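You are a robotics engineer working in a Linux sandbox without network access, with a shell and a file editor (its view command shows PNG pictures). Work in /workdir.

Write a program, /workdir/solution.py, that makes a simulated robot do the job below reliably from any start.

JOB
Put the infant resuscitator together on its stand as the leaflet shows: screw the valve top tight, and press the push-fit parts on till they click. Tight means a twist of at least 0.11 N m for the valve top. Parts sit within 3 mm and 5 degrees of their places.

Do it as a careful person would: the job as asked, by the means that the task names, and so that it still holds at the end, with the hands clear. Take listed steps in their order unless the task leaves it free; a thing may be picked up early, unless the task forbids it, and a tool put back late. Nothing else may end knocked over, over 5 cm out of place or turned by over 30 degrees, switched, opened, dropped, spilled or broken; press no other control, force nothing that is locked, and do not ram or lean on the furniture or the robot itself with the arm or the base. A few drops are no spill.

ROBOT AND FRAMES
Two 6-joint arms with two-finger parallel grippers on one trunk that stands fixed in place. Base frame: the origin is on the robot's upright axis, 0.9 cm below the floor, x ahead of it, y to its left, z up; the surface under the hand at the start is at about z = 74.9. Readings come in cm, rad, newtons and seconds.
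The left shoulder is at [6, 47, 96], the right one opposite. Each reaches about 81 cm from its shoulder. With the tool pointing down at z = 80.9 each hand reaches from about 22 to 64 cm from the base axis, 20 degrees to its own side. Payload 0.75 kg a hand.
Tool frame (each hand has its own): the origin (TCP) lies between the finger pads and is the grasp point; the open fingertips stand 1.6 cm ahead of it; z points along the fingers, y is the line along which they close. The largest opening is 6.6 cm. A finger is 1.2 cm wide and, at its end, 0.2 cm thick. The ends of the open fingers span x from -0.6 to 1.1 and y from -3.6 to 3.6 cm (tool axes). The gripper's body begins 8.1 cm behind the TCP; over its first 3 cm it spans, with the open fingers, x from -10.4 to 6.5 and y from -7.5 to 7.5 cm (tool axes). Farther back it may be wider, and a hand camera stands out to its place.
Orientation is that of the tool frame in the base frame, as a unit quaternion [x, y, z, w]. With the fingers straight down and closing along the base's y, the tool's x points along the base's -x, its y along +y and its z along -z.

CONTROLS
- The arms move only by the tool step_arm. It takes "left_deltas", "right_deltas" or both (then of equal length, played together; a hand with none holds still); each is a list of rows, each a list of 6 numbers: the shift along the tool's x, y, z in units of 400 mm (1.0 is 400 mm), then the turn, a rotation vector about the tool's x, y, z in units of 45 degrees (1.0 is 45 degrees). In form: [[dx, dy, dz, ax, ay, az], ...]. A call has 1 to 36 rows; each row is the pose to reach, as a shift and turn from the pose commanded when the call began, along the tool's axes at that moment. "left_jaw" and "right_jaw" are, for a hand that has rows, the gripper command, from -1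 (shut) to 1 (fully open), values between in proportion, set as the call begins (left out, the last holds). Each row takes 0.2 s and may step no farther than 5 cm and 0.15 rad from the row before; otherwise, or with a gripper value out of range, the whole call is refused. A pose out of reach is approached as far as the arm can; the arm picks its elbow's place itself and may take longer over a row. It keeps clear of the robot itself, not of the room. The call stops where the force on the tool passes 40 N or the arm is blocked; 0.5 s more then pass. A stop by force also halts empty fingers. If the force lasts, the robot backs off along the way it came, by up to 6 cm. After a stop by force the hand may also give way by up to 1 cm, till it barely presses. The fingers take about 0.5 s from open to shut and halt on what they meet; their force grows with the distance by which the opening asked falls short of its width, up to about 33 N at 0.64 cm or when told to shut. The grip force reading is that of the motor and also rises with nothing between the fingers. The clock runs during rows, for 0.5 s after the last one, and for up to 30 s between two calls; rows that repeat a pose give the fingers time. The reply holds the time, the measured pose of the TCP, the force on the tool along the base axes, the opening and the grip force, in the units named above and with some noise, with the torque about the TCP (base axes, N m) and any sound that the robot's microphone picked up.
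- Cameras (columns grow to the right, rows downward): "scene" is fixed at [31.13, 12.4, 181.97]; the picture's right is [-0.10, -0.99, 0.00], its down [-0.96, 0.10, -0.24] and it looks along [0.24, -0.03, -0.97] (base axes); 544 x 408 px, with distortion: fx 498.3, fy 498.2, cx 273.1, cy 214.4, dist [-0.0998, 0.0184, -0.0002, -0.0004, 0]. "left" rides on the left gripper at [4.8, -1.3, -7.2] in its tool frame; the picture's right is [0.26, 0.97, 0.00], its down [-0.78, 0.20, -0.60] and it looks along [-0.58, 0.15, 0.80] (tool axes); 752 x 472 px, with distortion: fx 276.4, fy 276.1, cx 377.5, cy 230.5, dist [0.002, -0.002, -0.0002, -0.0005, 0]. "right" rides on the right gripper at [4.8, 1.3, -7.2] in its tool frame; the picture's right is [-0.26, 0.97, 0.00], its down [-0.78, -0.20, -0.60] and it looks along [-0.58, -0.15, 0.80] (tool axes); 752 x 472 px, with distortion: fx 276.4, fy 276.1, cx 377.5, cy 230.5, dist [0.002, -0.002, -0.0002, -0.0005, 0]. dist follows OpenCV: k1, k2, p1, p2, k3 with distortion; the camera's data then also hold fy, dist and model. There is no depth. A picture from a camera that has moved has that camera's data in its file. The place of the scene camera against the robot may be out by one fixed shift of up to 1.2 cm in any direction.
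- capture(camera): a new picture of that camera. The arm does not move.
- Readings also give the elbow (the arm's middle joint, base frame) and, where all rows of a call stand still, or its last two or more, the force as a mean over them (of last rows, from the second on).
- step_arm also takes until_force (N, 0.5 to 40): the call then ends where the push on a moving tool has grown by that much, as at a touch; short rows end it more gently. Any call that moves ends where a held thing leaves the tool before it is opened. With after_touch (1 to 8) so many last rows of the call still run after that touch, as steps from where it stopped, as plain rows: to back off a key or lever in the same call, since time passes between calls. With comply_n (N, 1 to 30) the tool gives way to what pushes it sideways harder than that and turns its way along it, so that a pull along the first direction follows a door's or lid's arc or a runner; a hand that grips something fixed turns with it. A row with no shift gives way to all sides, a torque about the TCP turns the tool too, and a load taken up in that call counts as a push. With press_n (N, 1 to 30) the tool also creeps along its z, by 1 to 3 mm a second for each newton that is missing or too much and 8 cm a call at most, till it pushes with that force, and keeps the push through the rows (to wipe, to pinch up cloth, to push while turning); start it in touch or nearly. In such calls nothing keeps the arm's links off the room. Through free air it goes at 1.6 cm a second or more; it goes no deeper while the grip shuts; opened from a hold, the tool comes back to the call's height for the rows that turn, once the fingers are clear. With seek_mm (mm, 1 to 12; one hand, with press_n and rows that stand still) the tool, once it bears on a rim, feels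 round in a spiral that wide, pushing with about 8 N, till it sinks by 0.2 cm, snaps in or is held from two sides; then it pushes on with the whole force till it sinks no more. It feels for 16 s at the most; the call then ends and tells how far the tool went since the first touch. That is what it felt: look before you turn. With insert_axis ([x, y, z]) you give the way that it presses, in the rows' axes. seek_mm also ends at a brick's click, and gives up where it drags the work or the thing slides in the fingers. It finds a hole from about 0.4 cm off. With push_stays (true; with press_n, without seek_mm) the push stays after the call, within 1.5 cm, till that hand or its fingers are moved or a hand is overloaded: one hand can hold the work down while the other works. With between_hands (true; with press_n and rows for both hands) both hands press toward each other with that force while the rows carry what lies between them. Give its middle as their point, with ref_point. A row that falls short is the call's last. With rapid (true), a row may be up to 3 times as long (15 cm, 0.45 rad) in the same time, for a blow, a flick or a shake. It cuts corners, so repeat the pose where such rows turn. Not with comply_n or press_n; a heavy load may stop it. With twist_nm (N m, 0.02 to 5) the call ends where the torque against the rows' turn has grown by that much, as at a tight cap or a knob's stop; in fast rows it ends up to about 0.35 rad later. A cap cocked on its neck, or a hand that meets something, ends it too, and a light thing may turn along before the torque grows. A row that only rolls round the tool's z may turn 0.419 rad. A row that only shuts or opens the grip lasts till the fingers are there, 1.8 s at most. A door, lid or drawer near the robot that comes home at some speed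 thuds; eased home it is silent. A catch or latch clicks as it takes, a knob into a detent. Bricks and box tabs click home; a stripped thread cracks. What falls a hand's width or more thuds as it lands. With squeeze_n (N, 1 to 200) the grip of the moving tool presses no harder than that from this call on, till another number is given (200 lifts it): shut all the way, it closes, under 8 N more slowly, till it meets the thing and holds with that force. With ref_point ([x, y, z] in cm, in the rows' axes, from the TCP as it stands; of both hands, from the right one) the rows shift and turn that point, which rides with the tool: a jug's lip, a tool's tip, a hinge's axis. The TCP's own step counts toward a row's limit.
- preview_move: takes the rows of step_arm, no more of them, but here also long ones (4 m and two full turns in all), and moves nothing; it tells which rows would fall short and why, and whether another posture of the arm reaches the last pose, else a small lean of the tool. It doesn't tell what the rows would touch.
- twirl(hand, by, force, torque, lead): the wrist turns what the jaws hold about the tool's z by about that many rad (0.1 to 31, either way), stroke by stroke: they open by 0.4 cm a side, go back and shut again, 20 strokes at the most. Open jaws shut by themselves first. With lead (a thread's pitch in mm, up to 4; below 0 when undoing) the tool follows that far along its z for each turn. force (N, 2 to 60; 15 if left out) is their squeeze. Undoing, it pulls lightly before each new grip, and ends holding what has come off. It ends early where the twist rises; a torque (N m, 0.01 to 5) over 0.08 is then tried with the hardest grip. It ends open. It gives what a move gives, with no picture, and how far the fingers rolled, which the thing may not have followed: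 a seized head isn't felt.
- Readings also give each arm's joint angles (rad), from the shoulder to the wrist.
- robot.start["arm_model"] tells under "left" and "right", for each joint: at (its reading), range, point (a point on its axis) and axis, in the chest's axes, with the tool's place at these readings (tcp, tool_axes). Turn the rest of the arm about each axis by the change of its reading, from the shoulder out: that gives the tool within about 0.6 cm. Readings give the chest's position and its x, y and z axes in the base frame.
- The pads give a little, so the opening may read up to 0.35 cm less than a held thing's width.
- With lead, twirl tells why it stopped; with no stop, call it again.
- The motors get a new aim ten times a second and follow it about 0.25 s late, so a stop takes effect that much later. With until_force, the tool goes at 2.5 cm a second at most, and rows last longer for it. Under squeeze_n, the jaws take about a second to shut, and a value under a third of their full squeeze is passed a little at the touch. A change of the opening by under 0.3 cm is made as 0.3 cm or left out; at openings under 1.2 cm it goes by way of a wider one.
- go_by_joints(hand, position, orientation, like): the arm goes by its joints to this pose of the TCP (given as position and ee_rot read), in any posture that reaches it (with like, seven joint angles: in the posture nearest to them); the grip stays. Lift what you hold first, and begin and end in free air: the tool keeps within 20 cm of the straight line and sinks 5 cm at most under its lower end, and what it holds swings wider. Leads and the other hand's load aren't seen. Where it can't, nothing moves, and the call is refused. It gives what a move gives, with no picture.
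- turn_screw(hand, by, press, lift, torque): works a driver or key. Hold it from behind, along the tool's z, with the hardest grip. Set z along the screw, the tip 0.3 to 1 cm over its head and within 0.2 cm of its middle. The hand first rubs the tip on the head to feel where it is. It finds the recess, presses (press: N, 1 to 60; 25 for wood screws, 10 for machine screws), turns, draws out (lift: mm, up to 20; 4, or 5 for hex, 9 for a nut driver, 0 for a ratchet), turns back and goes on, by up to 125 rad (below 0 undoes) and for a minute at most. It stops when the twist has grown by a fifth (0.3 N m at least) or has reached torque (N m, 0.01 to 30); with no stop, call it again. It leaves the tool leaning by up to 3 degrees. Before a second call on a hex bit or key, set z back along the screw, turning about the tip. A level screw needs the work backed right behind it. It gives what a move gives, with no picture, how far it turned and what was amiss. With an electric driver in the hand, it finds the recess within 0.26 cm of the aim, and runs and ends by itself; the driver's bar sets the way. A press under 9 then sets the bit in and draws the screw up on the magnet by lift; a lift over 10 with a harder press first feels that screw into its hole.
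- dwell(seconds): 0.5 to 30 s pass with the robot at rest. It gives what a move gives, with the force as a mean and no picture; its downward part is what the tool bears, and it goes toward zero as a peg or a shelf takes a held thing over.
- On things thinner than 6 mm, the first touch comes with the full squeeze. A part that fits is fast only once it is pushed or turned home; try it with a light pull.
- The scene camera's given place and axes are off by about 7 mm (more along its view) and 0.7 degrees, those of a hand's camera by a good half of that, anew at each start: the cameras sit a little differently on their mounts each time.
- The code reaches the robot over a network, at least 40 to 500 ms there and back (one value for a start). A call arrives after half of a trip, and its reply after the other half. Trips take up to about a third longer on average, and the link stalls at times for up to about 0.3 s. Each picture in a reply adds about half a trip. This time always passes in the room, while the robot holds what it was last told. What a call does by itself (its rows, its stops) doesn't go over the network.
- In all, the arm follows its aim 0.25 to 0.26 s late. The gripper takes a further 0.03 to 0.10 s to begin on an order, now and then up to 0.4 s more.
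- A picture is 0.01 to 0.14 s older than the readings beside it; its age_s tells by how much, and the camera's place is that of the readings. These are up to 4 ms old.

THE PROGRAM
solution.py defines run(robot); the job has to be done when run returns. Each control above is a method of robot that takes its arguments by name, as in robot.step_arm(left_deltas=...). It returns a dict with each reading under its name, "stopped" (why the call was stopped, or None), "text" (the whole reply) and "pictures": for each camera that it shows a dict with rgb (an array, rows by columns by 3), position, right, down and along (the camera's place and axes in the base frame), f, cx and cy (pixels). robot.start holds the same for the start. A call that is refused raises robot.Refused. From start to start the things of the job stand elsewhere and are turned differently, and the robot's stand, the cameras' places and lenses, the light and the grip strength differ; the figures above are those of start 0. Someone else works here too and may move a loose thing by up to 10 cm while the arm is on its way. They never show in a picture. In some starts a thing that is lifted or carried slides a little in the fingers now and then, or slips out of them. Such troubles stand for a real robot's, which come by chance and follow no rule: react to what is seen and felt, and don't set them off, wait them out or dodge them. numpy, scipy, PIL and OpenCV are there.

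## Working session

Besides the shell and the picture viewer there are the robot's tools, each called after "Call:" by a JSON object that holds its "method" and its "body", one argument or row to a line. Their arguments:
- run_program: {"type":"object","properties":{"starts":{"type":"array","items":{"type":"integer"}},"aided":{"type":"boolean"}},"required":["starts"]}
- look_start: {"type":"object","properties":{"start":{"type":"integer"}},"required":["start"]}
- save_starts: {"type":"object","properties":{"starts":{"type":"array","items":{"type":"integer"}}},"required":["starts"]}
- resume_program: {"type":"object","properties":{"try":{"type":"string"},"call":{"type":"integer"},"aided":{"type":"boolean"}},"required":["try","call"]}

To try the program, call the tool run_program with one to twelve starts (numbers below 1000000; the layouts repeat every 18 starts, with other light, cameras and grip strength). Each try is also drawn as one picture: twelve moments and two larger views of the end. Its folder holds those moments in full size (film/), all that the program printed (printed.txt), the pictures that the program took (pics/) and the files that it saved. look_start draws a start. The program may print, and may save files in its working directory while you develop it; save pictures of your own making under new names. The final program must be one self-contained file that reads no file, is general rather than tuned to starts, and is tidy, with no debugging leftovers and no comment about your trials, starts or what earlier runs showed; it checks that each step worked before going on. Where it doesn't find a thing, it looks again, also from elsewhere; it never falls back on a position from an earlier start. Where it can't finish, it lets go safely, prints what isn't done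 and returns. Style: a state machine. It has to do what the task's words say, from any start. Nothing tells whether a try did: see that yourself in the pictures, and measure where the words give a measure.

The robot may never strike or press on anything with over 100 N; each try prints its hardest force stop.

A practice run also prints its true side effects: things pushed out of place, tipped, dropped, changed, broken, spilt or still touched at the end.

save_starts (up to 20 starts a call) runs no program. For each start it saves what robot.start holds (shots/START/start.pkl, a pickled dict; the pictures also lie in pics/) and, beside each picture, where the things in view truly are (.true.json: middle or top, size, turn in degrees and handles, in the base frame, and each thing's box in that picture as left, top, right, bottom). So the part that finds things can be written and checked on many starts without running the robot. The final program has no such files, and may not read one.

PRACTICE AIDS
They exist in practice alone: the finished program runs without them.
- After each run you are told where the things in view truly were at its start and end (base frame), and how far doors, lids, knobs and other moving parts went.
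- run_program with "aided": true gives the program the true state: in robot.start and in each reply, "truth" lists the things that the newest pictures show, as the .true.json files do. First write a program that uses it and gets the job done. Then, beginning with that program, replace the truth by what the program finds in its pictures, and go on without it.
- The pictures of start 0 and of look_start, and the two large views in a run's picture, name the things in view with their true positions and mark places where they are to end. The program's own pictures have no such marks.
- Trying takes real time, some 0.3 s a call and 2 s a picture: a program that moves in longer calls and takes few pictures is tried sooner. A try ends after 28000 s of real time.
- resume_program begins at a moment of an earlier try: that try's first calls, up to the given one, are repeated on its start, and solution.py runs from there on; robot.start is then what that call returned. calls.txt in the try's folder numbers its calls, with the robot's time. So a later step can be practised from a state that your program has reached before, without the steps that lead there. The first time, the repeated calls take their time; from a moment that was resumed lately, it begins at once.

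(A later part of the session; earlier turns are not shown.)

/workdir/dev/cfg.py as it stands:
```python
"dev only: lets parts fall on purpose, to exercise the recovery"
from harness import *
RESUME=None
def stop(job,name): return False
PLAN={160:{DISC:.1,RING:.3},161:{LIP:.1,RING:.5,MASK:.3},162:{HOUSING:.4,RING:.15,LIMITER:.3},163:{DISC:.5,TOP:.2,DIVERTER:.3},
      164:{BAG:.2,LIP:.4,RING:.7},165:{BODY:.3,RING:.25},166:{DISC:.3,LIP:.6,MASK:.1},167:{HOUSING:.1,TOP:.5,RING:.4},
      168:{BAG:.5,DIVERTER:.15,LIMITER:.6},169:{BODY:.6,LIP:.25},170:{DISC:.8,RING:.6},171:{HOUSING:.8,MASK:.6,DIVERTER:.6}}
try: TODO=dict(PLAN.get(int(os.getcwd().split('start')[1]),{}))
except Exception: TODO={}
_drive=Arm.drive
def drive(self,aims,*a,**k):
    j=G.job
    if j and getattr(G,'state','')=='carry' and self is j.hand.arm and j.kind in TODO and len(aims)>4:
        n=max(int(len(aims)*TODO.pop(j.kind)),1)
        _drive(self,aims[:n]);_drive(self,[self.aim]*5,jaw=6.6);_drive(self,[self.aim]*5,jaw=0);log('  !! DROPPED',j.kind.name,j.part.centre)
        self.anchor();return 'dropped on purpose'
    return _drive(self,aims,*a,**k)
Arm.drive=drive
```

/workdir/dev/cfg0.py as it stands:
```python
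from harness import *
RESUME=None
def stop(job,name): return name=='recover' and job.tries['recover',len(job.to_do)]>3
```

```bash
cd /workdir; for s in 160 161 167 171; do echo "=== $s"; grep -E "DROPPED|PRINT|MOVED|found|heard|thud|stopped" runs/039_start$s/log.txt | awk 'NR>14' | cut -c1-170 | head -50; done
```

```text
=== 160
30    found pressure limiter [ 58.59 -29.41  74.64] tilt 90 true [58.2, -29.2, 75.6] 90
30    found leaflet [ 81.95 -28.19  81.67] tilt 0 true [80.2, -27.9, 87.1] 0
68   !! MOVED resuscitator stand [50.6, -3.5, 75.6] [40.2, -4.1, 75.6] 0
73   !! MOVED intake housing [62.3, 28.5, 76.8] [63.2, 21.3, 76.8] 0
73 PRINT pick: the intake housing is no longer where it was
98    found intake housing [63.04 21.59 76.28] tilt 0 true [63.2, 21.3, 76.8] 0
168   !! DROPPED intake disc [39.59 28.38 79.95]
169 PRINT carry: the left arm was stopped: dropped on purpose
175   !! MOVED intake disc [39.4, 29.6, 80.2] [39.7, 28.3, 75.2] 0
199    found tray [ 50.   -34.    73.88] tilt 0
199    found tray [44.5  27.   73.88] tilt 0
199    found leaflet [ 81.95 -28.19  82.32] tilt 0 true [80.2, -27.9, 87.1] 0
199    found intake disc [39.49 28.64 74.85] tilt 0 true [39.7, 28.3, 75.2] 0
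199    found bag [47.6  31.6  77.36] tilt 90 true [47.8, 31.3, 77.7] 90
199    found valve body [44.67 22.92 76.22] tilt 0 true [45.6, 20.8, 76.6] 0
199    found lip valve [ 41.2 -27.6  75.5] tilt 0 true [41.5, -27.6, 75.9] 0
199    found valve top [ 44.43 -34.72  76.75] tilt 0 true [44.7, -34.6, 77.1] 0
199    found membrane ring [ 48.37 -40.78  74.81] tilt 0 true [48.7, -40.7, 75.1] 0
199    found exhaust diverter [ 52.83 -28.17  75.08] tilt 0 true [53.0, -27.5, 75.4] 0
199    found face mask [ 58.51 -47.59  75.48] tilt 0 true [58.7, -47.3, 75.8] 0
199    found pressure limiter [ 58.29 -29.21  75.3 ] tilt 90 true [58.2, -29.2, 75.6] 90
199    found leaflet [ 81.38 -27.79  82.32] tilt 0 true [80.2, -27.9, 87.1] 0
210   !! MOVED resuscitator bag [47.8, 31.3, 77.7] [46.7, 30.2, 77.7] 90
305   !! ['heard: snap']
357   !! ['heard: snap']
620   !! DROPPED membrane ring [ 50.47 -30.31  86.05]
621 PRINT carry: the right arm was stopped: dropped on purpose
655    found tray [44.   27.   73.99] tilt 0
655    found tray [ 50.   -34.    74.01] tilt 0
655    found leaflet [ 81.38 -27.79  82.45] tilt 0 true [80.2, -27.9, 87.1] 0
655    found membrane ring [ 53.72 -34.23  74.93] tilt 0 true [53.8, -34.1, 75.1] 180
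655    found exhaust diverter [ 52.83 -27.97  75.2 ] tilt 0 true [53.0, -27.5, 75.4] 0
655    found face mask [ 58.46 -47.39  75.6 ] tilt 0 true [58.7, -47.3, 75.8] 0
655    found pressure limiter [ 58.09 -28.86  75.42] tilt 90 true [58.1, -29.1, 75.7] 90
655    found leaflet [ 81.38 -27.79  82.44] tilt 0 true [80.2, -27.9, 87.1] 0
657    found membrane ring [ 53.52 -34.13  74.93] tilt 180 true [53.8, -34.1, 75.1] 180
668 PRINT pick: the fingers have no good hold on the membrane ring
694 PRINT pick: the fingers have no good hold on the membrane ring
727    found tray [44.   27.   73.99] tilt 0
727    found tray [ 50.   -34.    74.02] tilt 0
727    found leaflet [ 81.31 -27.29  82.45] tilt 0 true [80.2, -27.9, 87.1] 0
727    found exhaust diverter [ 52.83 -27.97  75.2 ] tilt 0 true [52.9, -27.5, 75.4] 0
727    found face mask [ 58.31 -47.19  75.6 ] tilt 0 true [58.7, -47.3, 75.8] 0
727    found pressure limiter [ 58.09 -28.71  75.42] tilt 90 true [58.1, -29.1, 75.7] 90
727    found membrane ring [ 53.82 -33.78  74.93] tilt 0 true [53.8, -33.8, 75.1] 180
727    found leaflet [ 81.38 -27.77  82.45] tilt 0 true [80.2, -27.9, 87.1] 0
729    found membrane ring [ 53.67 -33.93  74.93] tilt 180 true [53.8, -33.8, 75.1] 180
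756   !! MOVED membrane ring [53.9, -33.8, 79.8] [58.0, -39.4, 75.1] 180
756    found membrane ring [ 57.72 -39.58  74.93] tilt 180 true [58.0, -39.4, 75.1] 180
781   !! MOVED membrane ring [57.9, -39.6, 80.0] [50.3, -37.6, 75.1] 180
=== 161
30    found pressure limiter [ 39.49 -30.66  75.53] tilt 90 true [39.8, -30.1, 75.0] 90
30    found leaflet [ 75.62 -39.49  82.32] tilt 0 true [73.7, -39.0, 86.5] 0
73   !! MOVED resuscitator stand [57.4, -11.7, 75.0] [39.0, -3.7, 75.0] 0
270   !! ['heard: snap']
295   !! MOVED valve body [56.7, 17.0, 80.5] [54.6, 25.3, 76.0] 0
344   !! ['heard: snap']
375   !! DROPPED lip valve [ 54.3  -41.63  80.08]
376 PRINT carry: the right arm was stopped: dropped on purpose
382   !! MOVED lip valve [53.0, -43.9, 79.2] [53.4, -42.1, 74.5] 0
407    found tray [55.   24.5  73.58] tilt 0
407    found tray [ 40.5  -31.5   73.66] tilt 0
407    found leaflet [ 76.05 -39.03  82.07] tilt 0 true [73.7, -39.0, 86.5] 0
407    found lip valve [ 54.15 -41.75  74.48] tilt 0 true [53.4, -42.1, 74.5] 0
407    found valve top [ 34.98 -31.07  76.52] tilt 0 true [34.3, -31.1, 76.5] 0
407    found membrane ring [ 56.47 -33.48  73.78] tilt 0 true [55.8, -33.9, 73.7] 0
407    found exhaust diverter [ 40.98 -23.32  74.85] tilt 0 true [40.3, -24.1, 74.8] 0
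407    found face mask [ 42.31 -37.14  76.05] tilt 0 true [41.5, -37.4, 76.0] 0
407    found pressure limiter [ 40.44 -30.01  75.08] tilt 90 true [39.8, -30.1, 75.0] 90
407    found leaflet [ 76.05 -39.03  82.08] tilt 0 true [73.7, -39.0, 86.5] 0
659   !! ['heard: thud']
660   !! DROPPED membrane ring [ 50.06 -14.07  93.64]
661 PRINT carry: the right arm was stopped: dropped on purpose
695    found tray [54.5  24.5  73.61] tilt 0
695    found tray [ 40.5  -31.5   73.69] tilt 0
695    found leaflet [ 76.06 -39.03  82.1 ] tilt 0 true [73.7, -39.0, 86.5] 0
695    found membrane ring [ 50.32 -13.93  73.82] tilt 0 true [55.7, -34.0, 78.7] 2
695    found exhaust diverter [ 40.98 -23.27  74.89] tilt 0 true [40.3, -24.1, 74.8] 0
695    found face mask [ 42.36 -36.99  76.09] tilt 0 true [41.5, -37.4, 76.0] 0
695    found pressure limiter [ 40.44 -30.06  75.12] tilt 90 true [39.9, -30.4, 75.1] 90
695    found leaflet [ 76.05 -39.03  82.1 ] tilt 0 true [73.7, -39.0, 86.5] 0
697    found membrane ring [ 50.17 -14.13  73.82] tilt 180 true [55.7, -34.0, 78.7] 2
711 PRINT pick: the fingers have no good hold on the membrane ring
718   !! MOVED membrane ring [55.7, -34.0, 78.7] [49.5, -14.5, 73.7] 180
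735 PRINT pick: the fingers have no good hold on the membrane ring
768    found tray [54.5  24.5  73.59] tilt 0
768    found tray [ 40.5  -31.5   73.68] tilt 0
768    found leaflet [ 76.05 -39.03  82.08] tilt 0 true [73.7, -39.0, 86.5] 0
768    found membrane ring [ 50.27 -13.93  73.81] tilt 0 true [49.6, -14.4, 73.7] 180
768    found exhaust diverter [ 41.03 -23.32  74.88] tilt 0 true [40.3, -24.1, 74.8] 0
768    found face mask [ 42.36 -37.04  76.08] tilt 0 true [41.5, -37.4, 76.0] 0
768    found pressure limiter [ 40.44 -30.06  75.1 ] tilt 90 true [39.9, -30.4, 75.1] 90
768    found leaflet [ 76.09 -39.08  82.07] tilt 0 true [73.7, -39.0, 86.5] 0
770    found membrane ring [ 49.97 -14.08  73.8 ] tilt 180 true [49.6, -14.4, 73.7] 180
789   !! MOVED membrane ring [49.3, -14.3, 78.3] [47.4, -28.5, 74.5] 180
789    found membrane ring [ 47.92 -28.18  74.59] tilt 180 true [47.4, -28.5, 74.5] 180
820    found membrane ring [ 60.07 -40.03  73.79] tilt 180 true [47.3, -28.3, 79.2] 178
840    found membrane ring [ 57.22 -40.48  73.79] tilt 180 true [59.3, -40.4, 78.8] 179
865    found tray [54.5  24.5  73.58] tilt 0
865    found tray [ 40.5  -31.5   73.65] tilt 0
865    found leaflet [ 75.82 -38.56  82.06] tilt 0 true [73.7, -39.0, 86.5] 0
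=== 167
30    found pressure limiter [ 51.09 -33.86  74.97] tilt 90 true [51.2, -33.6, 74.9] 90
30    found leaflet [ 77.35 -33.05  81.85] tilt 0 true [75.6, -33.0, 86.3] 0
76   !! MOVED resuscitator stand [50.6, -10.1, 74.8] [35.4, -5.2, 74.8] 0
95   !! DROPPED intake housing [59.45 25.64 81.1 ]
96 PRINT carry: the left arm was stopped: dropped on purpose
102   !! MOVED intake housing [60.4, 25.2, 80.3] [57.2, 28.3, 76.2] 32
143    found tray [ 42.5  -33.    73.48] tilt 0
143    found tray [46.5  19.   73.47] tilt 0
143    found leaflet [ 77.87 -32.57  81.92] tilt 0 true [75.6, -33.0, 86.3] 0
143    found intake disc [43.44 20.99 74.43] tilt 0 true [43.6, 20.9, 74.4] 0
143    found bag [50.7  24.75 80.27] tilt 0 true [50.7, 24.4, 80.3] 0
143    found valve body [53.77 15.72 75.8 ] tilt 0 true [55.9, 15.2, 75.8] 0
143    found lip valve [ 53.2  -40.95  74.28] tilt 0 true [52.7, -41.4, 74.3] 0
143    found valve top [ 38.78 -24.17  76.33] tilt 0 true [38.4, -24.4, 76.3] 0
143    found membrane ring [ 27.37 -31.88  73.59] tilt 0 true [26.8, -31.9, 73.6] 0
143    found exhaust diverter [ 44.63 -31.67  74.66] tilt 0 true [44.6, -31.5, 74.7] 0
143    found face mask [ 44.61 -49.94  75.06] tilt 0 true [44.0, -50.2, 75.0] 0
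143    found pressure limiter [ 51.59 -33.16  74.88] tilt 90 true [51.2, -33.6, 74.9] 90
143    found intake housing [ 38.04 -23.46  76.83] tilt 0 true [57.2, 28.3, 76.2] 32
143    found leaflet [ 77.87 -32.56  81.92] tilt 0 true [75.6, -33.0, 86.3] 0
186    found tray [46.5  19.   73.51] tilt 0
186    found tray [ 42.5  -33.    73.51] tilt 0
186    found leaflet [ 77.4  -32.03  81.96] tilt 0 true [75.6, -33.0, 86.3] 0
186    found intake disc [43.44 20.94 74.46] tilt 0 true [43.6, 20.9, 74.4] 0
186    found bag [50.35 24.3  80.3 ] tilt 0 true [50.7, 24.4, 80.3] 0
186    found valve body [53.72 15.62 75.83] tilt 0 true [55.9, 15.2, 75.8] 0
186    found lip valve [ 53.2  -40.8   74.31] tilt 0 true [52.7, -41.4, 74.3] 0
186    found valve top [ 38.73 -24.17  76.36] tilt 0 true [38.4, -24.4, 76.3] 0
186    found membrane ring [ 27.22 -31.78  73.62] tilt 0 true [26.8, -31.9, 73.6] 0
186    found exhaust diverter [ 44.63 -31.52  74.69] tilt 0 true [44.6, -31.5, 74.7] 0
186    found face mask [ 44.61 -49.69  75.09] tilt 0 true [44.0, -50.2, 75.0] 0
186    found pressure limiter [ 51.59 -33.01  74.91] tilt 90 true [51.2, -33.6, 74.9] 90
186    found intake housing [57.09 28.64 76.04] tilt 0 true [57.2, 28.3, 76.2] 32
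186    found leaflet [ 77.87 -32.56  81.95] tilt 0 true [75.6, -33.0, 86.3] 0
210 PRINT pick: the intake housing is no longer where it was
239    found valve body [53.92 15.92 75.84] tilt 0 true [55.9, 15.2, 75.8] 0
242 PRINT pick: the intake housing is no longer where it was
272    found tray [ 42.5  -33.    73.53] tilt 0
272    found tray [46.5  19.5  73.53] tilt 0
272    found leaflet [ 77.89 -32.53  81.99] tilt 0 true [75.6, -33.0, 86.3] 0
272    found intake disc [43.44 20.94 74.47] tilt 0 true [43.6, 20.9, 74.4] 0
272    found bag [50.4  24.25 80.31] tilt 0 true [50.7, 24.4, 80.3] 0
272    found valve body [53.87 15.67 75.84] tilt 0 true [55.9, 15.2, 75.8] 0
272    found lip valve [ 53.2  -40.9   74.32] tilt 0 true [52.7, -41.4, 74.3] 0
272    found valve top [ 38.03 -22.52  76.37] tilt 0 true [38.4, -24.4, 76.3] 0
272    found membrane ring [ 27.37 -31.78  73.63] tilt 0 true [26.8, -31.9, 73.6] 0
272    found exhaust diverter [ 44.78 -31.67  74.7 ] tilt 0 true [44.6, -31.5, 74.7] 0
272    found face mask [ 44.61 -49.79  75.1 ] tilt 0 true [44.0, -50.2, 75.0] 0
272    found pressure limiter [ 51.64 -33.01  74.93] tilt 90 true [51.2, -33.6, 74.9] 90
272    found intake housing [57.19 28.54 76.08] tilt 0 true [57.2, 28.3, 76.2] 32
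=== 171
30    found pressure limiter [ 44.79 -35.01  74.49] tilt 90 true [44.8, -34.9, 74.5] 90
30    found leaflet [ 68.9  -26.09  82.69] tilt 0 true [67.0, -25.9, 86.8] 0
68   !! MOVED resuscitator stand [47.0, -4.0, 75.3] [37.0, -3.1, 75.3] 0
84   !! DROPPED intake housing [36.5  -0.12 86.55]
85 PRINT carry: the left arm was stopped: dropped on purpose
91   !! MOVED intake housing [32.8, 27.6, 82.2] [36.1, 0.1, 77.7] 2
133    found tray [43.   28.5  74.04] tilt 0
133    found tray [ 34.   -27.    74.02] tilt 0
133    found leaflet [ 68.9  -26.09  82.45] tilt 0 true [67.0, -25.9, 86.8] 0
133    found intake disc [48.44 32.69 75.01] tilt 0 true [47.9, 33.0, 74.9] 0
133    found bag [64.3  14.4  76.72] tilt 90 true [63.8, 14.5, 76.6] 90
133    found valve body [44.12 24.87 76.38] tilt 0 true [43.6, 23.0, 76.3] 0
133    found lip valve [ 23.55 -12.45  74.86] tilt 0 true [22.9, -12.2, 74.7] 0
133    found valve top [ 30.58 -21.92  76.91] tilt 0 true [30.1, -21.9, 76.8] 0
133    found membrane ring [ 30.22 -33.58  74.97] tilt 0 true [29.7, -33.5, 74.8] 0
133    found exhaust diverter [ 40.03 -20.42  75.24] tilt 0 true [38.9, -20.2, 75.1] 0
133    found face mask [ 39.06 -41.89  75.64] tilt 0 true [38.6, -41.8, 75.5] 0
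133    found pressure limiter [ 45.74 -35.31  74.66] tilt 90 true [44.8, -34.9, 74.5] 90
133    found leaflet [ 68.9  -26.09  82.45] tilt 0 true [67.0, -25.9, 86.8] 0
139 PRINT check: the intake housing did not stay on
188    found tray [43.  28.5 74.1] tilt 0
188    found tray [ 34.   -27.    74.07] tilt 0
188    found leaflet [ 68.9  -26.09  82.5 ] tilt 0 true [67.0, -25.9, 86.8] 0
188    found intake housing [36.69 -0.06 77.83] tilt 0 true [36.1, 0.1, 77.7] 2
188    found intake disc [48.44 32.79 75.07] tilt 0 true [47.9, 33.0, 74.9] 0
188    found bag [64.85 14.5  76.78] tilt 90 true [63.8, 14.5, 76.6] 90
188    found valve body [44.12 24.92 76.44] tilt 0 true [43.6, 23.0, 76.3] 0
188    found lip valve [ 23.55 -12.45  74.92] tilt 0 true [22.9, -12.2, 74.7] 0
188    found valve top [ 30.73 -21.92  76.97] tilt 0 true [30.1, -21.9, 76.8] 0
188    found membrane ring [ 30.22 -33.58  75.03] tilt 0 true [29.7, -33.5, 74.8] 0
188    found exhaust diverter [ 40.03 -20.57  75.3 ] tilt 0 true [38.9, -20.2, 75.1] 0
188    found face mask [ 39.06 -42.09  75.7 ] tilt 0 true [38.6, -41.8, 75.5] 0
188    found pressure limiter [ 45.29 -35.16  74.72] tilt 90 true [44.8, -34.9, 74.5] 90
188    found leaflet [ 68.9  -26.09  82.47] tilt 0 true [67.0, -25.9, 86.8] 0
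352   !! ['heard: snap']
432   !! ['heard: snap']
440    found valve top [ 30.58 -22.07  76.89] tilt 0 true [30.1, -21.9, 76.8] 0
737   !! ['heard: thud']
738   !! DROPPED exhaust diverter [ 32.5  -13.27 100.24]
739 PRINT carry: the right arm was stopped: dropped on purpose
745   !! MOVED exhaust diverter [39.0, -20.2, 80.2] [36.1, -11.8, 75.1] 162
770    found tray [43.5  28.5  73.97] tilt 0
770    found tray [ 34.   -27.    73.94] tilt 0
770    found leaflet [ 68.9  -26.1   82.35] tilt 0 true [67.0, -25.9, 86.8] 0
770    found exhaust diverter [ 37.13 -12.42  74.38] tilt 0 true [36.1, -11.8, 75.1] 162
770    found face mask [ 39.11 -41.99  75.58] tilt 0 true [38.6, -41.8, 75.5] 0
770    found pressure limiter [ 45.44 -35.01  74.61] tilt 90 true [44.8, -34.9, 74.5] 90
770    found leaflet [ 69.4  -26.13  82.35] tilt 0 true [67.0, -25.9, 86.8] 0
772    found exhaust diverter [29.83 -1.57 75.82] tilt 90 true [36.1, -11.8, 75.1] 162
774    found exhaust diverter [22.48 33.13 75.83] tilt 90 true [36.1, -11.8, 75.1] 162
```

```bash
cd /workdir; cat src/b_parts.py
```

```text
# ---------------------------------------------------------------------------------------------
# The things of the job
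# ---------------------------------------------------------------------------------------------

LYING = spin(Y, np.pi / 2)
DOWN = spin(Y, np.pi)                           # the tool pointing down, closing along y
TIP = np.array([0.26, 0.0, 1.6])                # midway between the fingertips, in the tool frame


def pointing(yaw, tilt):
    """The tool pointing down, then swung forward by tilt toward the bearing yaw."""
    return spin(Z, yaw) @ spin(Y, -np.asarray(tilt)) @ DOWN


@dataclass(eq=False)
class Grip:
    """How a part is held: across its axis, at a height above its foot where it is so wide."""
    height: float
    width: float
    opening: float
    give: float = 0.12          # by how much the fingers close beyond that width, squashing a soft part to an oval
    bite: float = 0.0           # how far the fingertips reach past that place
    off: float = 0.0            # how far beside the axis, where a wall is pinched
    endwise: bool = False       # whether the jaws close along the axis instead

    def misfit(self, gap):
        """Within -1 and 1 for the openings that shut fingers have in this grip."""
        excess = gap - self.width + self.give
        return excess / (0.2 + self.give if excess > 0 else 0.3 + 0.3 * self.give)

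    def pose(self, yaw, tilt):
        """The tool's pose in the part's frame."""
        back = shift(*self.bite * UP - TIP)
        if self.endwise:
            return spin(Z, yaw) @ shift(z=self.height) @ LYING @ spin(Z, np.copysign(np.pi / 2, tilt)) @ back
        corner = 0.0 if self.bite else 0.5 * np.abs(np.sin(tilt))
        ahead = 0.4 * self.off * np.sin(tilt)
        return spin(Z, yaw) @ shift(ahead, -self.off, self.height + corner) @ pointing(0, tilt) @ back


@dataclass(eq=False)
class Kind:
    """A thing's shape, upright with its foot at the origin, and for a part how it is mounted."""
    name: str
    solids: list
    colour: list = None         # the ranges that its tint lies in
    grip: Grip = None
    fit: str = ""               # "push", "lay" or "screw"
    on: "Kind" = None           # what it is mounted on
    seat: np.ndarray = None     # its pose on that
    entry: float = 0.0          # the heights above the seat where the two begin to overlap,
    narrows: float = 0.0        # where they begin to fit closely
    drop: float = 0.0           # and down to which the fingers bring it
    ledge: tuple = None         # radius and height of a face that the fingertips can press on
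    faces: int = 1              # 2 if it lies on its side as readily as it stands
    spares: tuple = ()          # other grips, for awkward places

    def __post_init__(self):
        self.skins = [solid.skin(0.4 if i else np.clip(solid.size / 8, 0.4, 2.0))
                      for i, solid in enumerate(self.solids)]
        self.skin = np.vstack(self.skins)
        self.centre = self.solids[0].centre
        self.size = norm(self.skin - self.centre, axis=1).max()
        self.round = len(self.solids) == 1
        self.rise = self.entry + 1.5 - self.drop
        self.rough = 0.3 if self.size > 12 else 0.015        # how far the shape may be off

    def squashed(self, across, width):
        squash = np.eye(4)
        squash[:3, :3] -= np.clip(1 - width / self.grip.width, 0, 0.6) * np.outer(across, across)
        return Kind(self.name, [Lathe(self.solids[0].a, squash)], self.colour)

    def rests(self):
        """For each face that it can lie on, the foot first: its poses on the ground, turned all round."""
        planes, downs = ConvexHull(self.skin - self.skin.mean(0)).equations, [-UP]
        for *down, depth in planes[(-planes[:, 3]).argsort()] if self.fit else []:
            stable = (planes @ np.r_[-depth * np.array(down), 1]).max() < 1e-3
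            down = np.array([np.hypot(*down[:2]), 0, down[2]] if self.round else down)
            if stable and (downs @ down).max() < 0.95:
                downs.append(down)
        rests = []
        for x, y, z in downs:
            pose = spin(Y, np.arccos(np.clip(-z, -1, 1))) @ spin(Z, -np.arctan2(y, x))
            pose = shift(*-put(pose, self.centre)[:2], max(-put(pose, self.skin)[:, 2].min(), 0)) @ pose
            turns = 1 if self.round and abs(z) > 0.999 else int(np.clip(8 * self.size, 24, 73))
            rests.append(spin(Z, np.arange(turns) * 2 * np.pi / turns) @ pose)
        return rests


STAND = Kind("stand", [
    Lathe([(1.47, 1.16), (1.97, 1.16), (1.97, 3.6), (1.47, 3.6)]),
    block((-7.2, 7.2), (-7.2, 7.2), (0, 1.16))],
    [(-0.25, 0.25), (-0.3, 0.3), (-9, -0.5)],
    Grip(2.3, 0.7, 2.6, off=1.5))
SOCKET = Kind("socket", STAND.solids[:1], STAND.colour)
HOUSING = Kind("intake housing", [
    Lathe([(0, 0), (1.27, 0), (1.27, 2.32), (2.17, 2.32), (2.17, 3.47), (1.57, 3.47), (1.57, 4.41), (0.21, 4.41),
           (0.21, 5.95), (0, 5.95)])],
    [(-0.25, 0.03), (-0.02, 0.2), (-1.7, -0.15)],
    Grip(2.6, 4.4, 6.4), "lay", STAND, shift(z=1.28), entry=2.35, narrows=2.35, ledge=(1.0, 4.41))
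DISC = Kind("intake disc", [
    Lathe([(0.24, 0), (1.4, 0), (1.4, 0.16), (0.6, 0.16), (0.6, 1.15), (0.24, 1.15)])],
    [(-0.1, 0.33), (-9, -0.22), (-1.5, 9)],
    Grip(0.45, 1.18, 3.6, give=0.73), "lay", HOUSING, shift(z=4.5), entry=1.5, narrows=1.5, ledge=(1.05, 0.16))
BAG = Kind("bag", [
    Lathe([(0, 5), (1.79, 5), (1.79, 0), (2.0, 0), (2.0, 1.39), (2.56, 2.3), (2.92, 3.3), (3.09, 4.4), (3.08, 8.1),
           (3.02, 9.2), (2.78, 10.2), (1.96, 11.34), (1.96, 11.72), (1.57, 11.72), (1.57, 12.82), (0, 12.82)])],
    [(-0.25, -0.06), (-0.02, 0.16), (-0.9, 9)],
    Grip(6.5, 6.02, 6.6, give=0.85, bite=1.0), "push", HOUSING, shift(z=3.52), entry=2.5, narrows=1.0,
    ledge=(1.35, 12.82), faces=2,
    spares=tuple(Grip(height, 6.02, 6.6, give=0.85, bite=0.6) for height in (4.3, 6.5, 8.7)))
BODY = Kind("valve body", [
    Lathe([(0, 0), (2.0, 0), (2.0, 2.91), (1.76, 2.91), (1.76, 3.88), (1.53, 3.88), (1.53, 3.44), (0, 3.44)]),
    Lathe([(0, 1.51), (1.0, 1.51), (1.0, 2.6), (0.7, 2.6), (0.7, 3.41), (0, 3.41)], shift(x=5.0)),
    block((1.8, 5.0), (-0.55, 0.55), (1.44, 2.34))],
    [(-9, -0.22), (0.22, 9), (-1.3, 0.1)],
    Grip(1.6, 4.0, 6.2), "push", BAG, shift(z=11.75), entry=1.2, narrows=1.2, ledge=(0.7, 3.44))
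LIP = Kind("lip valve", [
    Lathe([(0, 0), (1.4, 0), (1.4, 0.19), (0.75, 0.19), (0.75, 1.61), (0.2, 2.45), (0, 2.45)])],
    [(0.15, 9), (-9, 0.1), (-1.4, 9)],
    Grip(0.75, 1.47, 3.8, give=0.33), "lay", BODY, shift(z=3.46), entry=0.5, narrows=0.5)
TOP = Kind("valve top", [
    Lathe([(0.78, 0), (2.22, 0), (2.22, 1.31), (1.04, 1.31), (1.04, 4.94), (0.78, 4.94)])],
    [(-0.12, 0.15), (-0.35, 0.05), (-0.9, 0.1)],
    Grip(0.35, 4.45, 6.4), "screw", BODY, shift(z=2.98), entry=3.0, narrows=1.05, drop=0.5)
RING = Kind("membrane ring", [
    Lathe([(1.17, 0), (1.9, 0), (1.9, 0.1), (1.43, 0.1), (1.43, 1.06), (1.17, 1.06)])],
    [(-9, -0.24), (-9, 0.07), (-1.5, 0)],
    Grip(0.55, 0.4, 1.8, off=1.25), "lay", TOP, shift(z=1.35), entry=3.6, narrows=3.6, drop=3.15, ledge=(1.7, 0.1))
DIVERTER = Kind("exhaust diverter", [
    Lathe([(1.12, 1.4), (2.0, 1.4), (2.0, 0), (2.25, 0), (2.25, 1.6), (1.12, 1.6)]),
    Lathe([(0.52, 2.1), (0.65, 2.1), (0.65, 3.33), (0.52, 3.33)], shift(z=0.8) @ LYING)],
    [(-0.15, 0.05), (-0.08, 0.14), (-0.4, 9)],
    Grip(0.4, 4.5, 6.4), "push", TOP, shift(z=1.45), entry=3.6, narrows=2.2, ledge=(1.75, 1.6))
MASK = Kind("face mask", [
    Lathe([(1.24, 0), (1.51, 0), (1.51, 1.48), (2.43, 2.5), (2.8, 3.23), (2.8, 3.68), (2.55, 4), (2.08, 4),
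           (1.77, 3.68), (1.77, 3.2), (1.24, 1.9)])],
    [(-0.42, -0.15), (0.02, 0.22), (-1.1, 9)],
    Grip(2.6, 5.55, 6.6, give=2.9), "push", TOP, shift(z=3.1), entry=1.9, narrows=1.8, ledge=(2.3, 4.0))
LIMITER = Kind("pressure limiter", [
    Lathe([(0, 1.2), (0.78, 1.2), (0.78, 0), (1.02, 0), (1.03, 2.34), (0.37, 2.34), (0.37, 2.8), (0, 2.8)])],
    [(0.25, 9), (-0.7, 9), (-1.3, 9)],
    Grip(1.4, 2.05, 3.4, bite=0.4), "push", BODY, shift(5.0, 0, 2.57), entry=0.85, narrows=0.85,
    faces=2, spares=(Grip(1.4, 2.8, 4.2, bite=0.55, endwise=True),))
LIMITER_KNOB = Lathe([(0, 2.45), (0.28, 2.45), (0.28, 2.72), (0, 2.72)]).skin(0.08)
END_FOR_END = shift(z=2.34) @ spin(X, np.pi)    # leaves the limiter's barrel where it is
LEAFLET_ORDER = [HOUSING, DISC, BAG, BODY, LIP, TOP, RING, DIVERTER, MASK, LIMITER]

MAT = 0.8                       # the height of a tray's floor
TRAY = Kind("tray", [block((-11.6, 11.6), (-10.6, 10.6), (0, MAT))]
            + [block((11.6 * s, 12 * s), (-10.3, 10.3), (0, 1.4)) for s in (-1, 1)]
            + [block((-11.3, 11.3), (10.6 * s, 11 * s), (0, 1.4)) for s in (-1, 1)],
            [(-0.55, -0.18), (0.13, 0.35), (-0.6, 9)])
LEAFLET = Kind("leaflet", [Hull([(x, y, z) for x, z in ((-9.65, 0), (4.2, 26.5), (9.65, 0)) for y in (-21, 21)])])
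LEAFLET_RULES = (0, 0.335, 0.625, 0.915, 1)     # how far up its face the edges and printed lines run
```

```bash
cd /workdir; cp dev/cfg0.py dev/cfg.py; for r in 029 030 032 033 035 037 038; do for d in runs/${r}_start*; do if [ -f $d/log.txt ]; then grep -HE "PRINT" $d/log.txt | grep -v "put together" | sed 's/runs\///; s/\/log.txt//' | cut -c1-150 | grep -E "left the fingers|slip|come along|has left|stopped|held"; fi; done; done; for d in runs/036_start* runs/037_start*; do grep -H "" $d/printed.txt | grep -v "put together" | sed 's/runs\///; s/\/printed.txt//'| cut -c1-170; done
```

```text
029_start49:179 PRINT pick: the intake disc did not come along
029_start50:605 PRINT align: the right arm was stopped: stopped in row 28 (right hand): the held thing left the tool; the commanded pose is now the me
029_start51:253 PRINT pick: the left arm was stopped: stopped in row 14 (left hand): the held thing left the tool; the commanded pose is now the measu
030_start61:1336 PRINT put_down: the right arm was stopped: stopped in row 22 (right hand): the force on the tool passed its limit at 40 N (the readin
030_start61:1344 PRINT put_down: the right arm was stopped: stopped in row 9 (right hand): the force on the tool passed its limit at 50 N (the reading
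030_start70:609 PRINT carry: the right arm was stopped: stopped in row 21 (right hand): the held thing left the tool; the commanded pose is now the me
032_start64:569 PRINT pick: the right arm was stopped: stopped in row 10 (right hand): the held thing left the tool; the commanded pose is now the mea
032_start64:585 PRINT align: the membrane ring has left the fingers
033_start89:293 PRINT pick: the left arm was stopped: stopped in row 11 (left hand): the held thing left the tool; the commanded pose is now the measu
033_start90:782 PRINT approach: the right arm was stopped: out of reach
033_start95:202 PRINT approach: the right arm was stopped: out of reach
036_start200:press_home: the fingers do not get down to the valve body
036_start200:check: the valve body did not stay on
036_start200:check: the valve body did not stay on
036_start202:press_home: the valve body is no longer where it was
036_start202:check: the valve body did not stay on
036_start203:carry: the left arm was stopped: stopped in row 21 (left hand): the held thing left the tool; the commanded pose is now the measured one
036_start203:pick: the fingers have no good hold on the intake disc
036_start203:pick: the fingers have no good hold on the intake disc
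036_start205:pick: the intake disc did not come along
036_start206:screw: something is in the left arm's way
036_start210:insert: the left arm was stopped: stopped in row 3 (left hand): the held thing left the tool; the commanded pose is now the measured one
036_start211:search: the stand is not to be foundgrep: runs/037_start130/printed.txt: No such file or directory
grep: runs/037_start133/printed.txt: No such file or directory
grep: runs/037_start140/printed.txt: No such file or directory
grep: runs/037_start141/printed.txt: No such file or directory
grep: runs/037_start142/printed.txt: No such file or directory
grep: runs/037_start200/printed.txt: No such file or directory
grep: runs/037_start202/printed.txt: No such file or directory
grep: runs/037_start203/printed.txt: No such file or directory
grep: runs/037_start205/printed.txt: No such file or directory
grep: runs/037_start206/printed.txt: No such file or directory
grep: runs/037_start210/printed.txt: No such file or directory
grep: runs/037_start211/printed.txt: No such file or directory
```

```bash
cd /workdir; for s in 162 168 169 171 167; do echo "=== $s"; grep -E "DROPPED|PRINT|MOVED|heard|thud|stopped" runs/039_start$s/log.txt | cut -c1-150 | head -32; done
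```

```text
=== 162
78   !! MOVED resuscitator stand [56.5, 13.4, 76.7] [38.7, 2.9, 76.7] 0
91   !! MOVED resuscitator bag [37.9, 45.5, 78.8] [36.3, 45.6, 78.8] 90
94   !! ['heard: thud, thud, thud']
94   !! DROPPED intake housing [42.87 24.19 83.78]
95 PRINT carry: the left arm was stopped: dropped on purpose
101   !! MOVED intake housing [38.6, 34.9, 83.7] [-59.2, 149.1, 3.1] 90
151 PRINT check: the intake housing did not stay on
209 PRINT press_home: the intake housing is no longer where it was
226 PRINT press_home: the intake housing is no longer where it was
253 PRINT press_home: the intake housing is no longer where it was
269 PRINT pick: the intake housing is no longer where it was
286 PRINT pick: the intake housing is no longer where it was
301 PRINT check: the intake housing did not stay on
357 PRINT check: the intake housing did not stay on
410 PRINT check: the intake housing did not stay on
467 PRINT pick: the intake housing is no longer where it was
469 PRINT Not done: mounting the intake housing, mounting the intake disc, mounting the bag, mounting the valve body, mounting the lip valve, mounting
=== 168
69   !! MOVED resuscitator stand [58.3, -12.0, 76.6] [42.2, -7.2, 76.6] 0
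189   !! ['heard: thud']
190   !! DROPPED bag [62.92 12.78 90.33]
191 PRINT carry: the left arm was stopped: dropped on purpose
198   !! MOVED resuscitator bag [69.6, 28.6, 82.5] [75.2, -0.6, 77.9] 90
226 PRINT pick: the bag cannot be taken where it is
238 PRINT pick: the bag cannot be taken where it is
273 PRINT pick: the bag cannot be taken where it is
285 PRINT pick: the bag cannot be taken where it is
297 PRINT pick: the bag cannot be taken where it is
332 PRINT pick: the bag cannot be taken where it is
344 PRINT pick: the bag cannot be taken where it is
356 PRINT pick: the bag cannot be taken where it is
390 PRINT pick: the bag cannot be taken where it is
401 PRINT pick: the bag cannot be taken where it is
403 PRINT Not done: mounting the bag, mounting the valve body, mounting the lip valve, mounting the valve top, mounting the membrane ring, mounting th
=== 169
79   !! MOVED resuscitator stand [50.8, 3.3, 75.0] [38.5, 2.6, 75.0] 0
91   !! MOVED resuscitator bag [39.0, 35.9, 77.1] [38.1, 34.6, 77.1] 90
326   !! ['heard: snap']
348   !! ['heard: thud']
349   !! DROPPED valve body [43.48 10.27 93.21]
350 PRINT carry: the left arm was stopped: dropped on purpose
356   !! MOVED valve body [50.4, 26.4, 80.9] [53.8, 7.8, 74.8] 90
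430   !! ['heard: snap']
451   !! DROPPED lip valve [ 55.46 -19.14  83.62]
452 PRINT carry: the right arm was stopped: dropped on purpose
457   !! MOVED lip valve [57.1, -25.7, 79.7] [55.6, -21.0, 76.4] 89
487 PRINT check: the lip valve did not stay on
523 PRINT check: the lip valve did not stay on
560 PRINT check: the lip valve did not stay on
597 PRINT check: the lip valve did not stay on
633 PRINT check: the lip valve did not stay on
671 PRINT check: the lip valve did not stay on
709 PRINT check: the lip valve did not stay on
718 PRINT search: there is nowhere else to look
718 PRINT Not done: mounting the lip valve, mounting the valve top, mounting the membrane ring, mounting the exhaust diverter, mounting the face mask,
=== 171
68   !! MOVED resuscitator stand [47.0, -4.0, 75.3] [37.0, -3.1, 75.3] 0
84   !! DROPPED intake housing [36.5  -0.12 86.55]
85 PRINT carry: the left arm was stopped: dropped on purpose
91   !! MOVED intake housing [32.8, 27.6, 82.2] [36.1, 0.1, 77.7] 2
139 PRINT check: the intake housing did not stay on
352   !! ['heard: snap']
432   !! ['heard: snap']
737   !! ['heard: thud']
738   !! DROPPED exhaust diverter [ 32.5  -13.27 100.24]
739 PRINT carry: the right arm was stopped: dropped on purpose
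745   !! MOVED exhaust diverter [39.0, -20.2, 80.2] [36.1, -11.8, 75.1] 162
807 PRINT pick: the exhaust diverter is no longer where it was
860   !! MOVED intake housing [37.0, -3.1, 77.8] [37.0, -3.1, 81.9] 1
860   !! MOVED lip valve [37.0, -3.0, 94.8] [36.9, -3.1, 98.9] 1
860   !! MOVED membrane ring [37.1, -3.1, 95.1] [37.0, -3.1, 99.2] 1
860   !! MOVED resuscitator bag [37.0, -3.1, 84.8] [37.0, -3.1, 88.9] 1
860   !! MOVED valve body [37.0, -5.1, 92.1] [36.9, -5.2, 96.2] 1
860   !! MOVED valve top [37.0, -3.1, 95.6] [36.9, -3.2, 99.7] 1
865   !! MOVED intake housing [37.0, -3.1, 81.9] [37.3, -2.4, 84.2] 3
865   !! MOVED lip valve [36.9, -3.1, 98.9] [37.0, -3.1, 101.2] 3
865   !! MOVED membrane ring [37.0, -3.1, 99.2] [37.1, -3.1, 101.5] 3
865   !! MOVED resuscitator bag [37.0, -3.1, 88.9] [37.2, -2.7, 91.2] 3
865   !! MOVED valve body [36.9, -5.2, 96.2] [37.3, -5.1, 98.4] 3
865   !! MOVED valve top [36.9, -3.2, 99.7] [37.0, -3.2, 102.0] 3
868 PRINT align: the stand is no longer where it was
891   !! MOVED intake housing [37.5, -2.4, 84.3] [36.5, -2.9, 83.5] 3
891   !! MOVED resuscitator bag [37.3, -2.7, 91.4] [36.8, -3.0, 90.5] 3
906   !! MOVED intake housing [36.5, -2.9, 83.5] [36.3, -2.4, 81.2] 3
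906   !! MOVED lip valve [37.3, -2.9, 100.4] [37.0, -2.6, 98.2] 3
906   !! MOVED membrane ring [37.4, -3.0, 100.7] [37.1, -2.7, 98.5] 3
906   !! MOVED resuscitator bag [36.8, -3.0, 90.5] [36.6, -2.5, 88.2] 3
906   !! MOVED valve body [37.1, -5.0, 97.8] [37.4, -4.6, 95.5] 3
=== 167
76   !! MOVED resuscitator stand [50.6, -10.1, 74.8] [35.4, -5.2, 74.8] 0
95   !! DROPPED intake housing [59.45 25.64 81.1 ]
96 PRINT carry: the left arm was stopped: dropped on purpose
102   !! MOVED intake housing [60.4, 25.2, 80.3] [57.2, 28.3, 76.2] 32
210 PRINT pick: the intake housing is no longer where it was
242 PRINT pick: the intake housing is no longer where it was
295 PRINT pick: the intake housing is no longer where it was
475   !! ['heard: snap']
555   !! ['heard: snap']
618   !! ['heard: thud']
619   !! DROPPED valve top [ 39.04 -12.29  93.99]
620 PRINT carry: the right arm was stopped: dropped on purpose
626   !! MOVED valve top [38.2, -24.5, 81.2] [44.9, -10.5, 75.5] 0
859   !! ['heard: thud']
860   !! DROPPED membrane ring [ 34.44 -19.36  87.13]
861 PRINT carry: the right arm was stopped: dropped on purpose
898 PRINT pick: the membrane ring is no longer where it was
909 PRINT pick: the membrane ring cannot be taken where it is
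974 PRINT check: the membrane ring did not stay on
1088 PRINT check: the membrane ring did not stay on
1094 PRINT search: there is nowhere else to look
1094 PRINT Not done: mounting the membrane ring, mounting the exhaust diverter, mounting the face mask, mounting the pressure limiter
```

```bash
cd /workdir; awk '$1>=770 && $1<=866' runs/039_start171/log.txt | grep -E "STATE|diverter|PRINT|jaw" | cut -c1-190 | head -60
```

```text
770    dbg guess exhaust diverter 0.61 [ 37.13 -12.42  74.38] 0.0
770    found exhaust diverter [ 37.13 -12.42  74.38] tilt 0 true [36.1, -11.8, 75.1] 162
770    see right exhaust diverter q 0.58 sh 0.95 d 43 moved [0. 0. 0.] err [ 0.7  -0.18 -0.67] tilt 0.0/162
770    see right exhaust diverter q 0.70 sh 0.23 d 49 moved [0. 0. 0.] err [ 0.7  -0.18 -0.67] tilt 0.0/162
770    see left exhaust diverter q 0.68 sh 0.30 d 54 moved [0. 0. 0.] err [ 0.7  -0.18 -0.67] tilt 0.0/162
770    see left exhaust diverter q 0.56 sh 0.53 d 62 moved [0. 0. 0.] err [ 0.7  -0.18 -0.67] tilt 0.0/162
770    see scene exhaust diverter q 0.65 sh 0.38 d 104 moved [0. 0. 0.] err [ 0.7  -0.18 -0.67] tilt 0.0/162
770 STATE approach exhaust diverter t 1766 cpu 248
772    see right exhaust diverter q 0.49 sh 0.91 d 23 moved [0. 0. 0.] err [ 0.7  -0.18 -0.67] tilt 0.0/162
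772    dbg guess exhaust diverter 0.64 [29.83 -1.57 75.82] 90.0
772    found exhaust diverter [29.83 -1.57 75.82] tilt 90 true [36.1, -11.8, 75.1] 162
772    see right exhaust diverter q 0.39 sh 0.72 d 28 moved [ 0.08 -0.38 -0.02] err [-6.15  9.79  1.25] tilt 90.0/162
772 STATE approach exhaust diverter t 1803 cpu 264
774    see right exhaust diverter q 0.27 sh 1.00 d 23 moved [0. 0. 0.] err [-6.15  9.79  1.25] tilt 90.0/162
774    dbg guess exhaust diverter 0.54 [22.48 33.13 75.83] 90.0
774    found exhaust diverter [22.48 33.13 75.83] tilt 90 true [36.1, -11.8, 75.1] 162
774    see right exhaust diverter q 0.67 sh 1.00 d 51 moved [ 0.13 -0.24 -0.04] err [-13.59  45.15   0.42] tilt 90.0/162
774 STATE approach exhaust diverter t 1823 cpu 279
777    see left exhaust diverter q 0.00 sh 1.00 d 23 moved [0. 0. 0.] err [-13.59  45.15   0.42] tilt 90.0/162
777    dbg guess exhaust diverter 0.7 [ 20.78 -66.57  74.38] 0.0
777    found exhaust diverter [ 20.78 -66.57  74.38] tilt 0 true [36.1, -11.8, 75.1] 162
777    see left exhaust diverter q 0.67 sh 1.00 d 111 moved [-0.34 -0.39  0.02] err [-15.39 -55.64  -0.64] tilt 0.0/162
777 STATE search exhaust diverter t 1852 cpu 291
801    dbg guess exhaust diverter 0.57 [ 36.93 -12.17  74.39] 0.0
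801    dbg guess exhaust diverter 0.57 [ 36.68 -12.07  74.39] 0.0
801    found exhaust diverter [ 36.68 -12.07  74.39] tilt 0 true [36.1, -11.8, 75.1] 162
801    see right exhaust diverter q 0.64 sh 0.97 d 43 moved [ 0.25 -0.26  0.  ] err [ 0.73 -1.08 -0.66] tilt 0.0/162
801    see right exhaust diverter q 0.66 sh 0.51 d 43 moved [0. 0. 0.] err [ 0.73 -1.08 -0.66] tilt 0.0/162
801    see right exhaust diverter q 0.57 sh 0.31 d 48 moved [0. 0. 0.] err [ 0.73 -1.08 -0.66] tilt 0.0/162
801    see right exhaust diverter q 0.57 sh 0.47 d 49 moved [0. 0. 0.] err [ 0.73 -1.08 -0.66] tilt 0.0/162
801    see left exhaust diverter q 0.69 sh 0.36 d 57 moved [0. 0. 0.] err [ 0.73 -1.08 -0.66] tilt 0.0/162
801    see left exhaust diverter q 0.53 sh 0.32 d 66 moved [0. 0. 0.] err [ 0.73 -1.08 -0.66] tilt 0.0/162
801    see scene exhaust diverter q 0.66 sh 0.42 d 104 moved [0. 0. 0.] err [ 0.73 -1.08 -0.66] tilt 0.0/162
801 STATE approach exhaust diverter t 1915 cpu 351
803    see right exhaust diverter q 0.40 sh 1.00 d 26 moved [0. 0. 0.] err [ 0.73 -1.08 -0.66] tilt 0.0/162
803    dbg guess exhaust diverter 0.63 [ 23.88 -17.47  76.92] 90.0
803    found exhaust diverter [ 23.88 -17.47  76.92] tilt 90 true [36.1, -11.8, 75.1] 162
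803    see right exhaust diverter q 0.50 sh 0.89 d 19 moved [-0.12 -0.59 -0.  ] err [-12.4   -6.26   1.27] tilt 90.0/162
803 STATE approach exhaust diverter t 1951 cpu 363
805    see right exhaust diverter q 0.49 sh 1.00 d 19 moved [0. 0. 0.] err [-12.4   -6.26   1.27] tilt 90.0/162
805    dbg guess exhaust diverter 0.52 [ 23.75 -18.07  76.92] 89.97
805    found exhaust diverter [ 23.75 -18.07  76.92] tilt 90 true [36.1, -11.8, 75.1] 162
805    see right exhaust diverter q 0.49 sh 1.00 d 19 moved [-0.08 -0.03  0.  ] err [-12.47  -6.29   1.27] tilt 90.0/162
805 STATE pick exhaust diverter t 1968 cpu 377
807    see right exhaust diverter q 0.11 sh 1.00 d 14 moved [0. 0. 0.] err [-12.47  -6.29   1.27] tilt 90.0/162
807 PRINT pick: the exhaust diverter is no longer where it was
807 STATE recover exhaust diverter t 1987 cpu 378
816 STATE approach exhaust diverter t 2018 cpu 379
818    see right exhaust diverter q 0.23 sh 1.00 d 19 moved [0. 0. 0.] err [-12.47  -6.29   1.27] tilt 90.0/162
818    dbg guess exhaust diverter 0.81 [ 30.98 -10.22  77.64] 86.16
818    found exhaust diverter [ 30.98 -10.22  77.64] tilt 86 true [36.1, -11.8, 75.1] 162
818    see right exhaust diverter q 0.95 sh 0.24 d 24 moved [-0.    0.01  0.  ] err [-5.1   1.66  3.09] tilt 86.2/162
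818 STATE approach exhaust diverter t 2026 cpu 388
820    see right exhaust diverter q 0.23 sh 1.00 d 19 moved [0. 0. 0.] err [-5.1   1.66  3.09] tilt 86.2/162
820    dbg guess exhaust diverter 0.56 [ 38.92 -15.45  77.08] 94.24
820    found exhaust diverter [ 38.92 -15.45  77.08] tilt 94 true [36.1, -11.8, 75.1] 162
820    see right exhaust diverter q 0.55 sh 0.90 d 25 moved [-0.04  0.02 -0.01] err [ 2.94 -3.67  1.44] tilt 94.2/162
820 STATE search exhaust diverter t 2041 cpu 401
844    dbg guess exhaust diverter 0.38 [ 37.18 -12.32  74.39] 0.0
844    dbg guess exhaust diverter 0.42 [ 44.63 -34.57  75.83] 90.0
```

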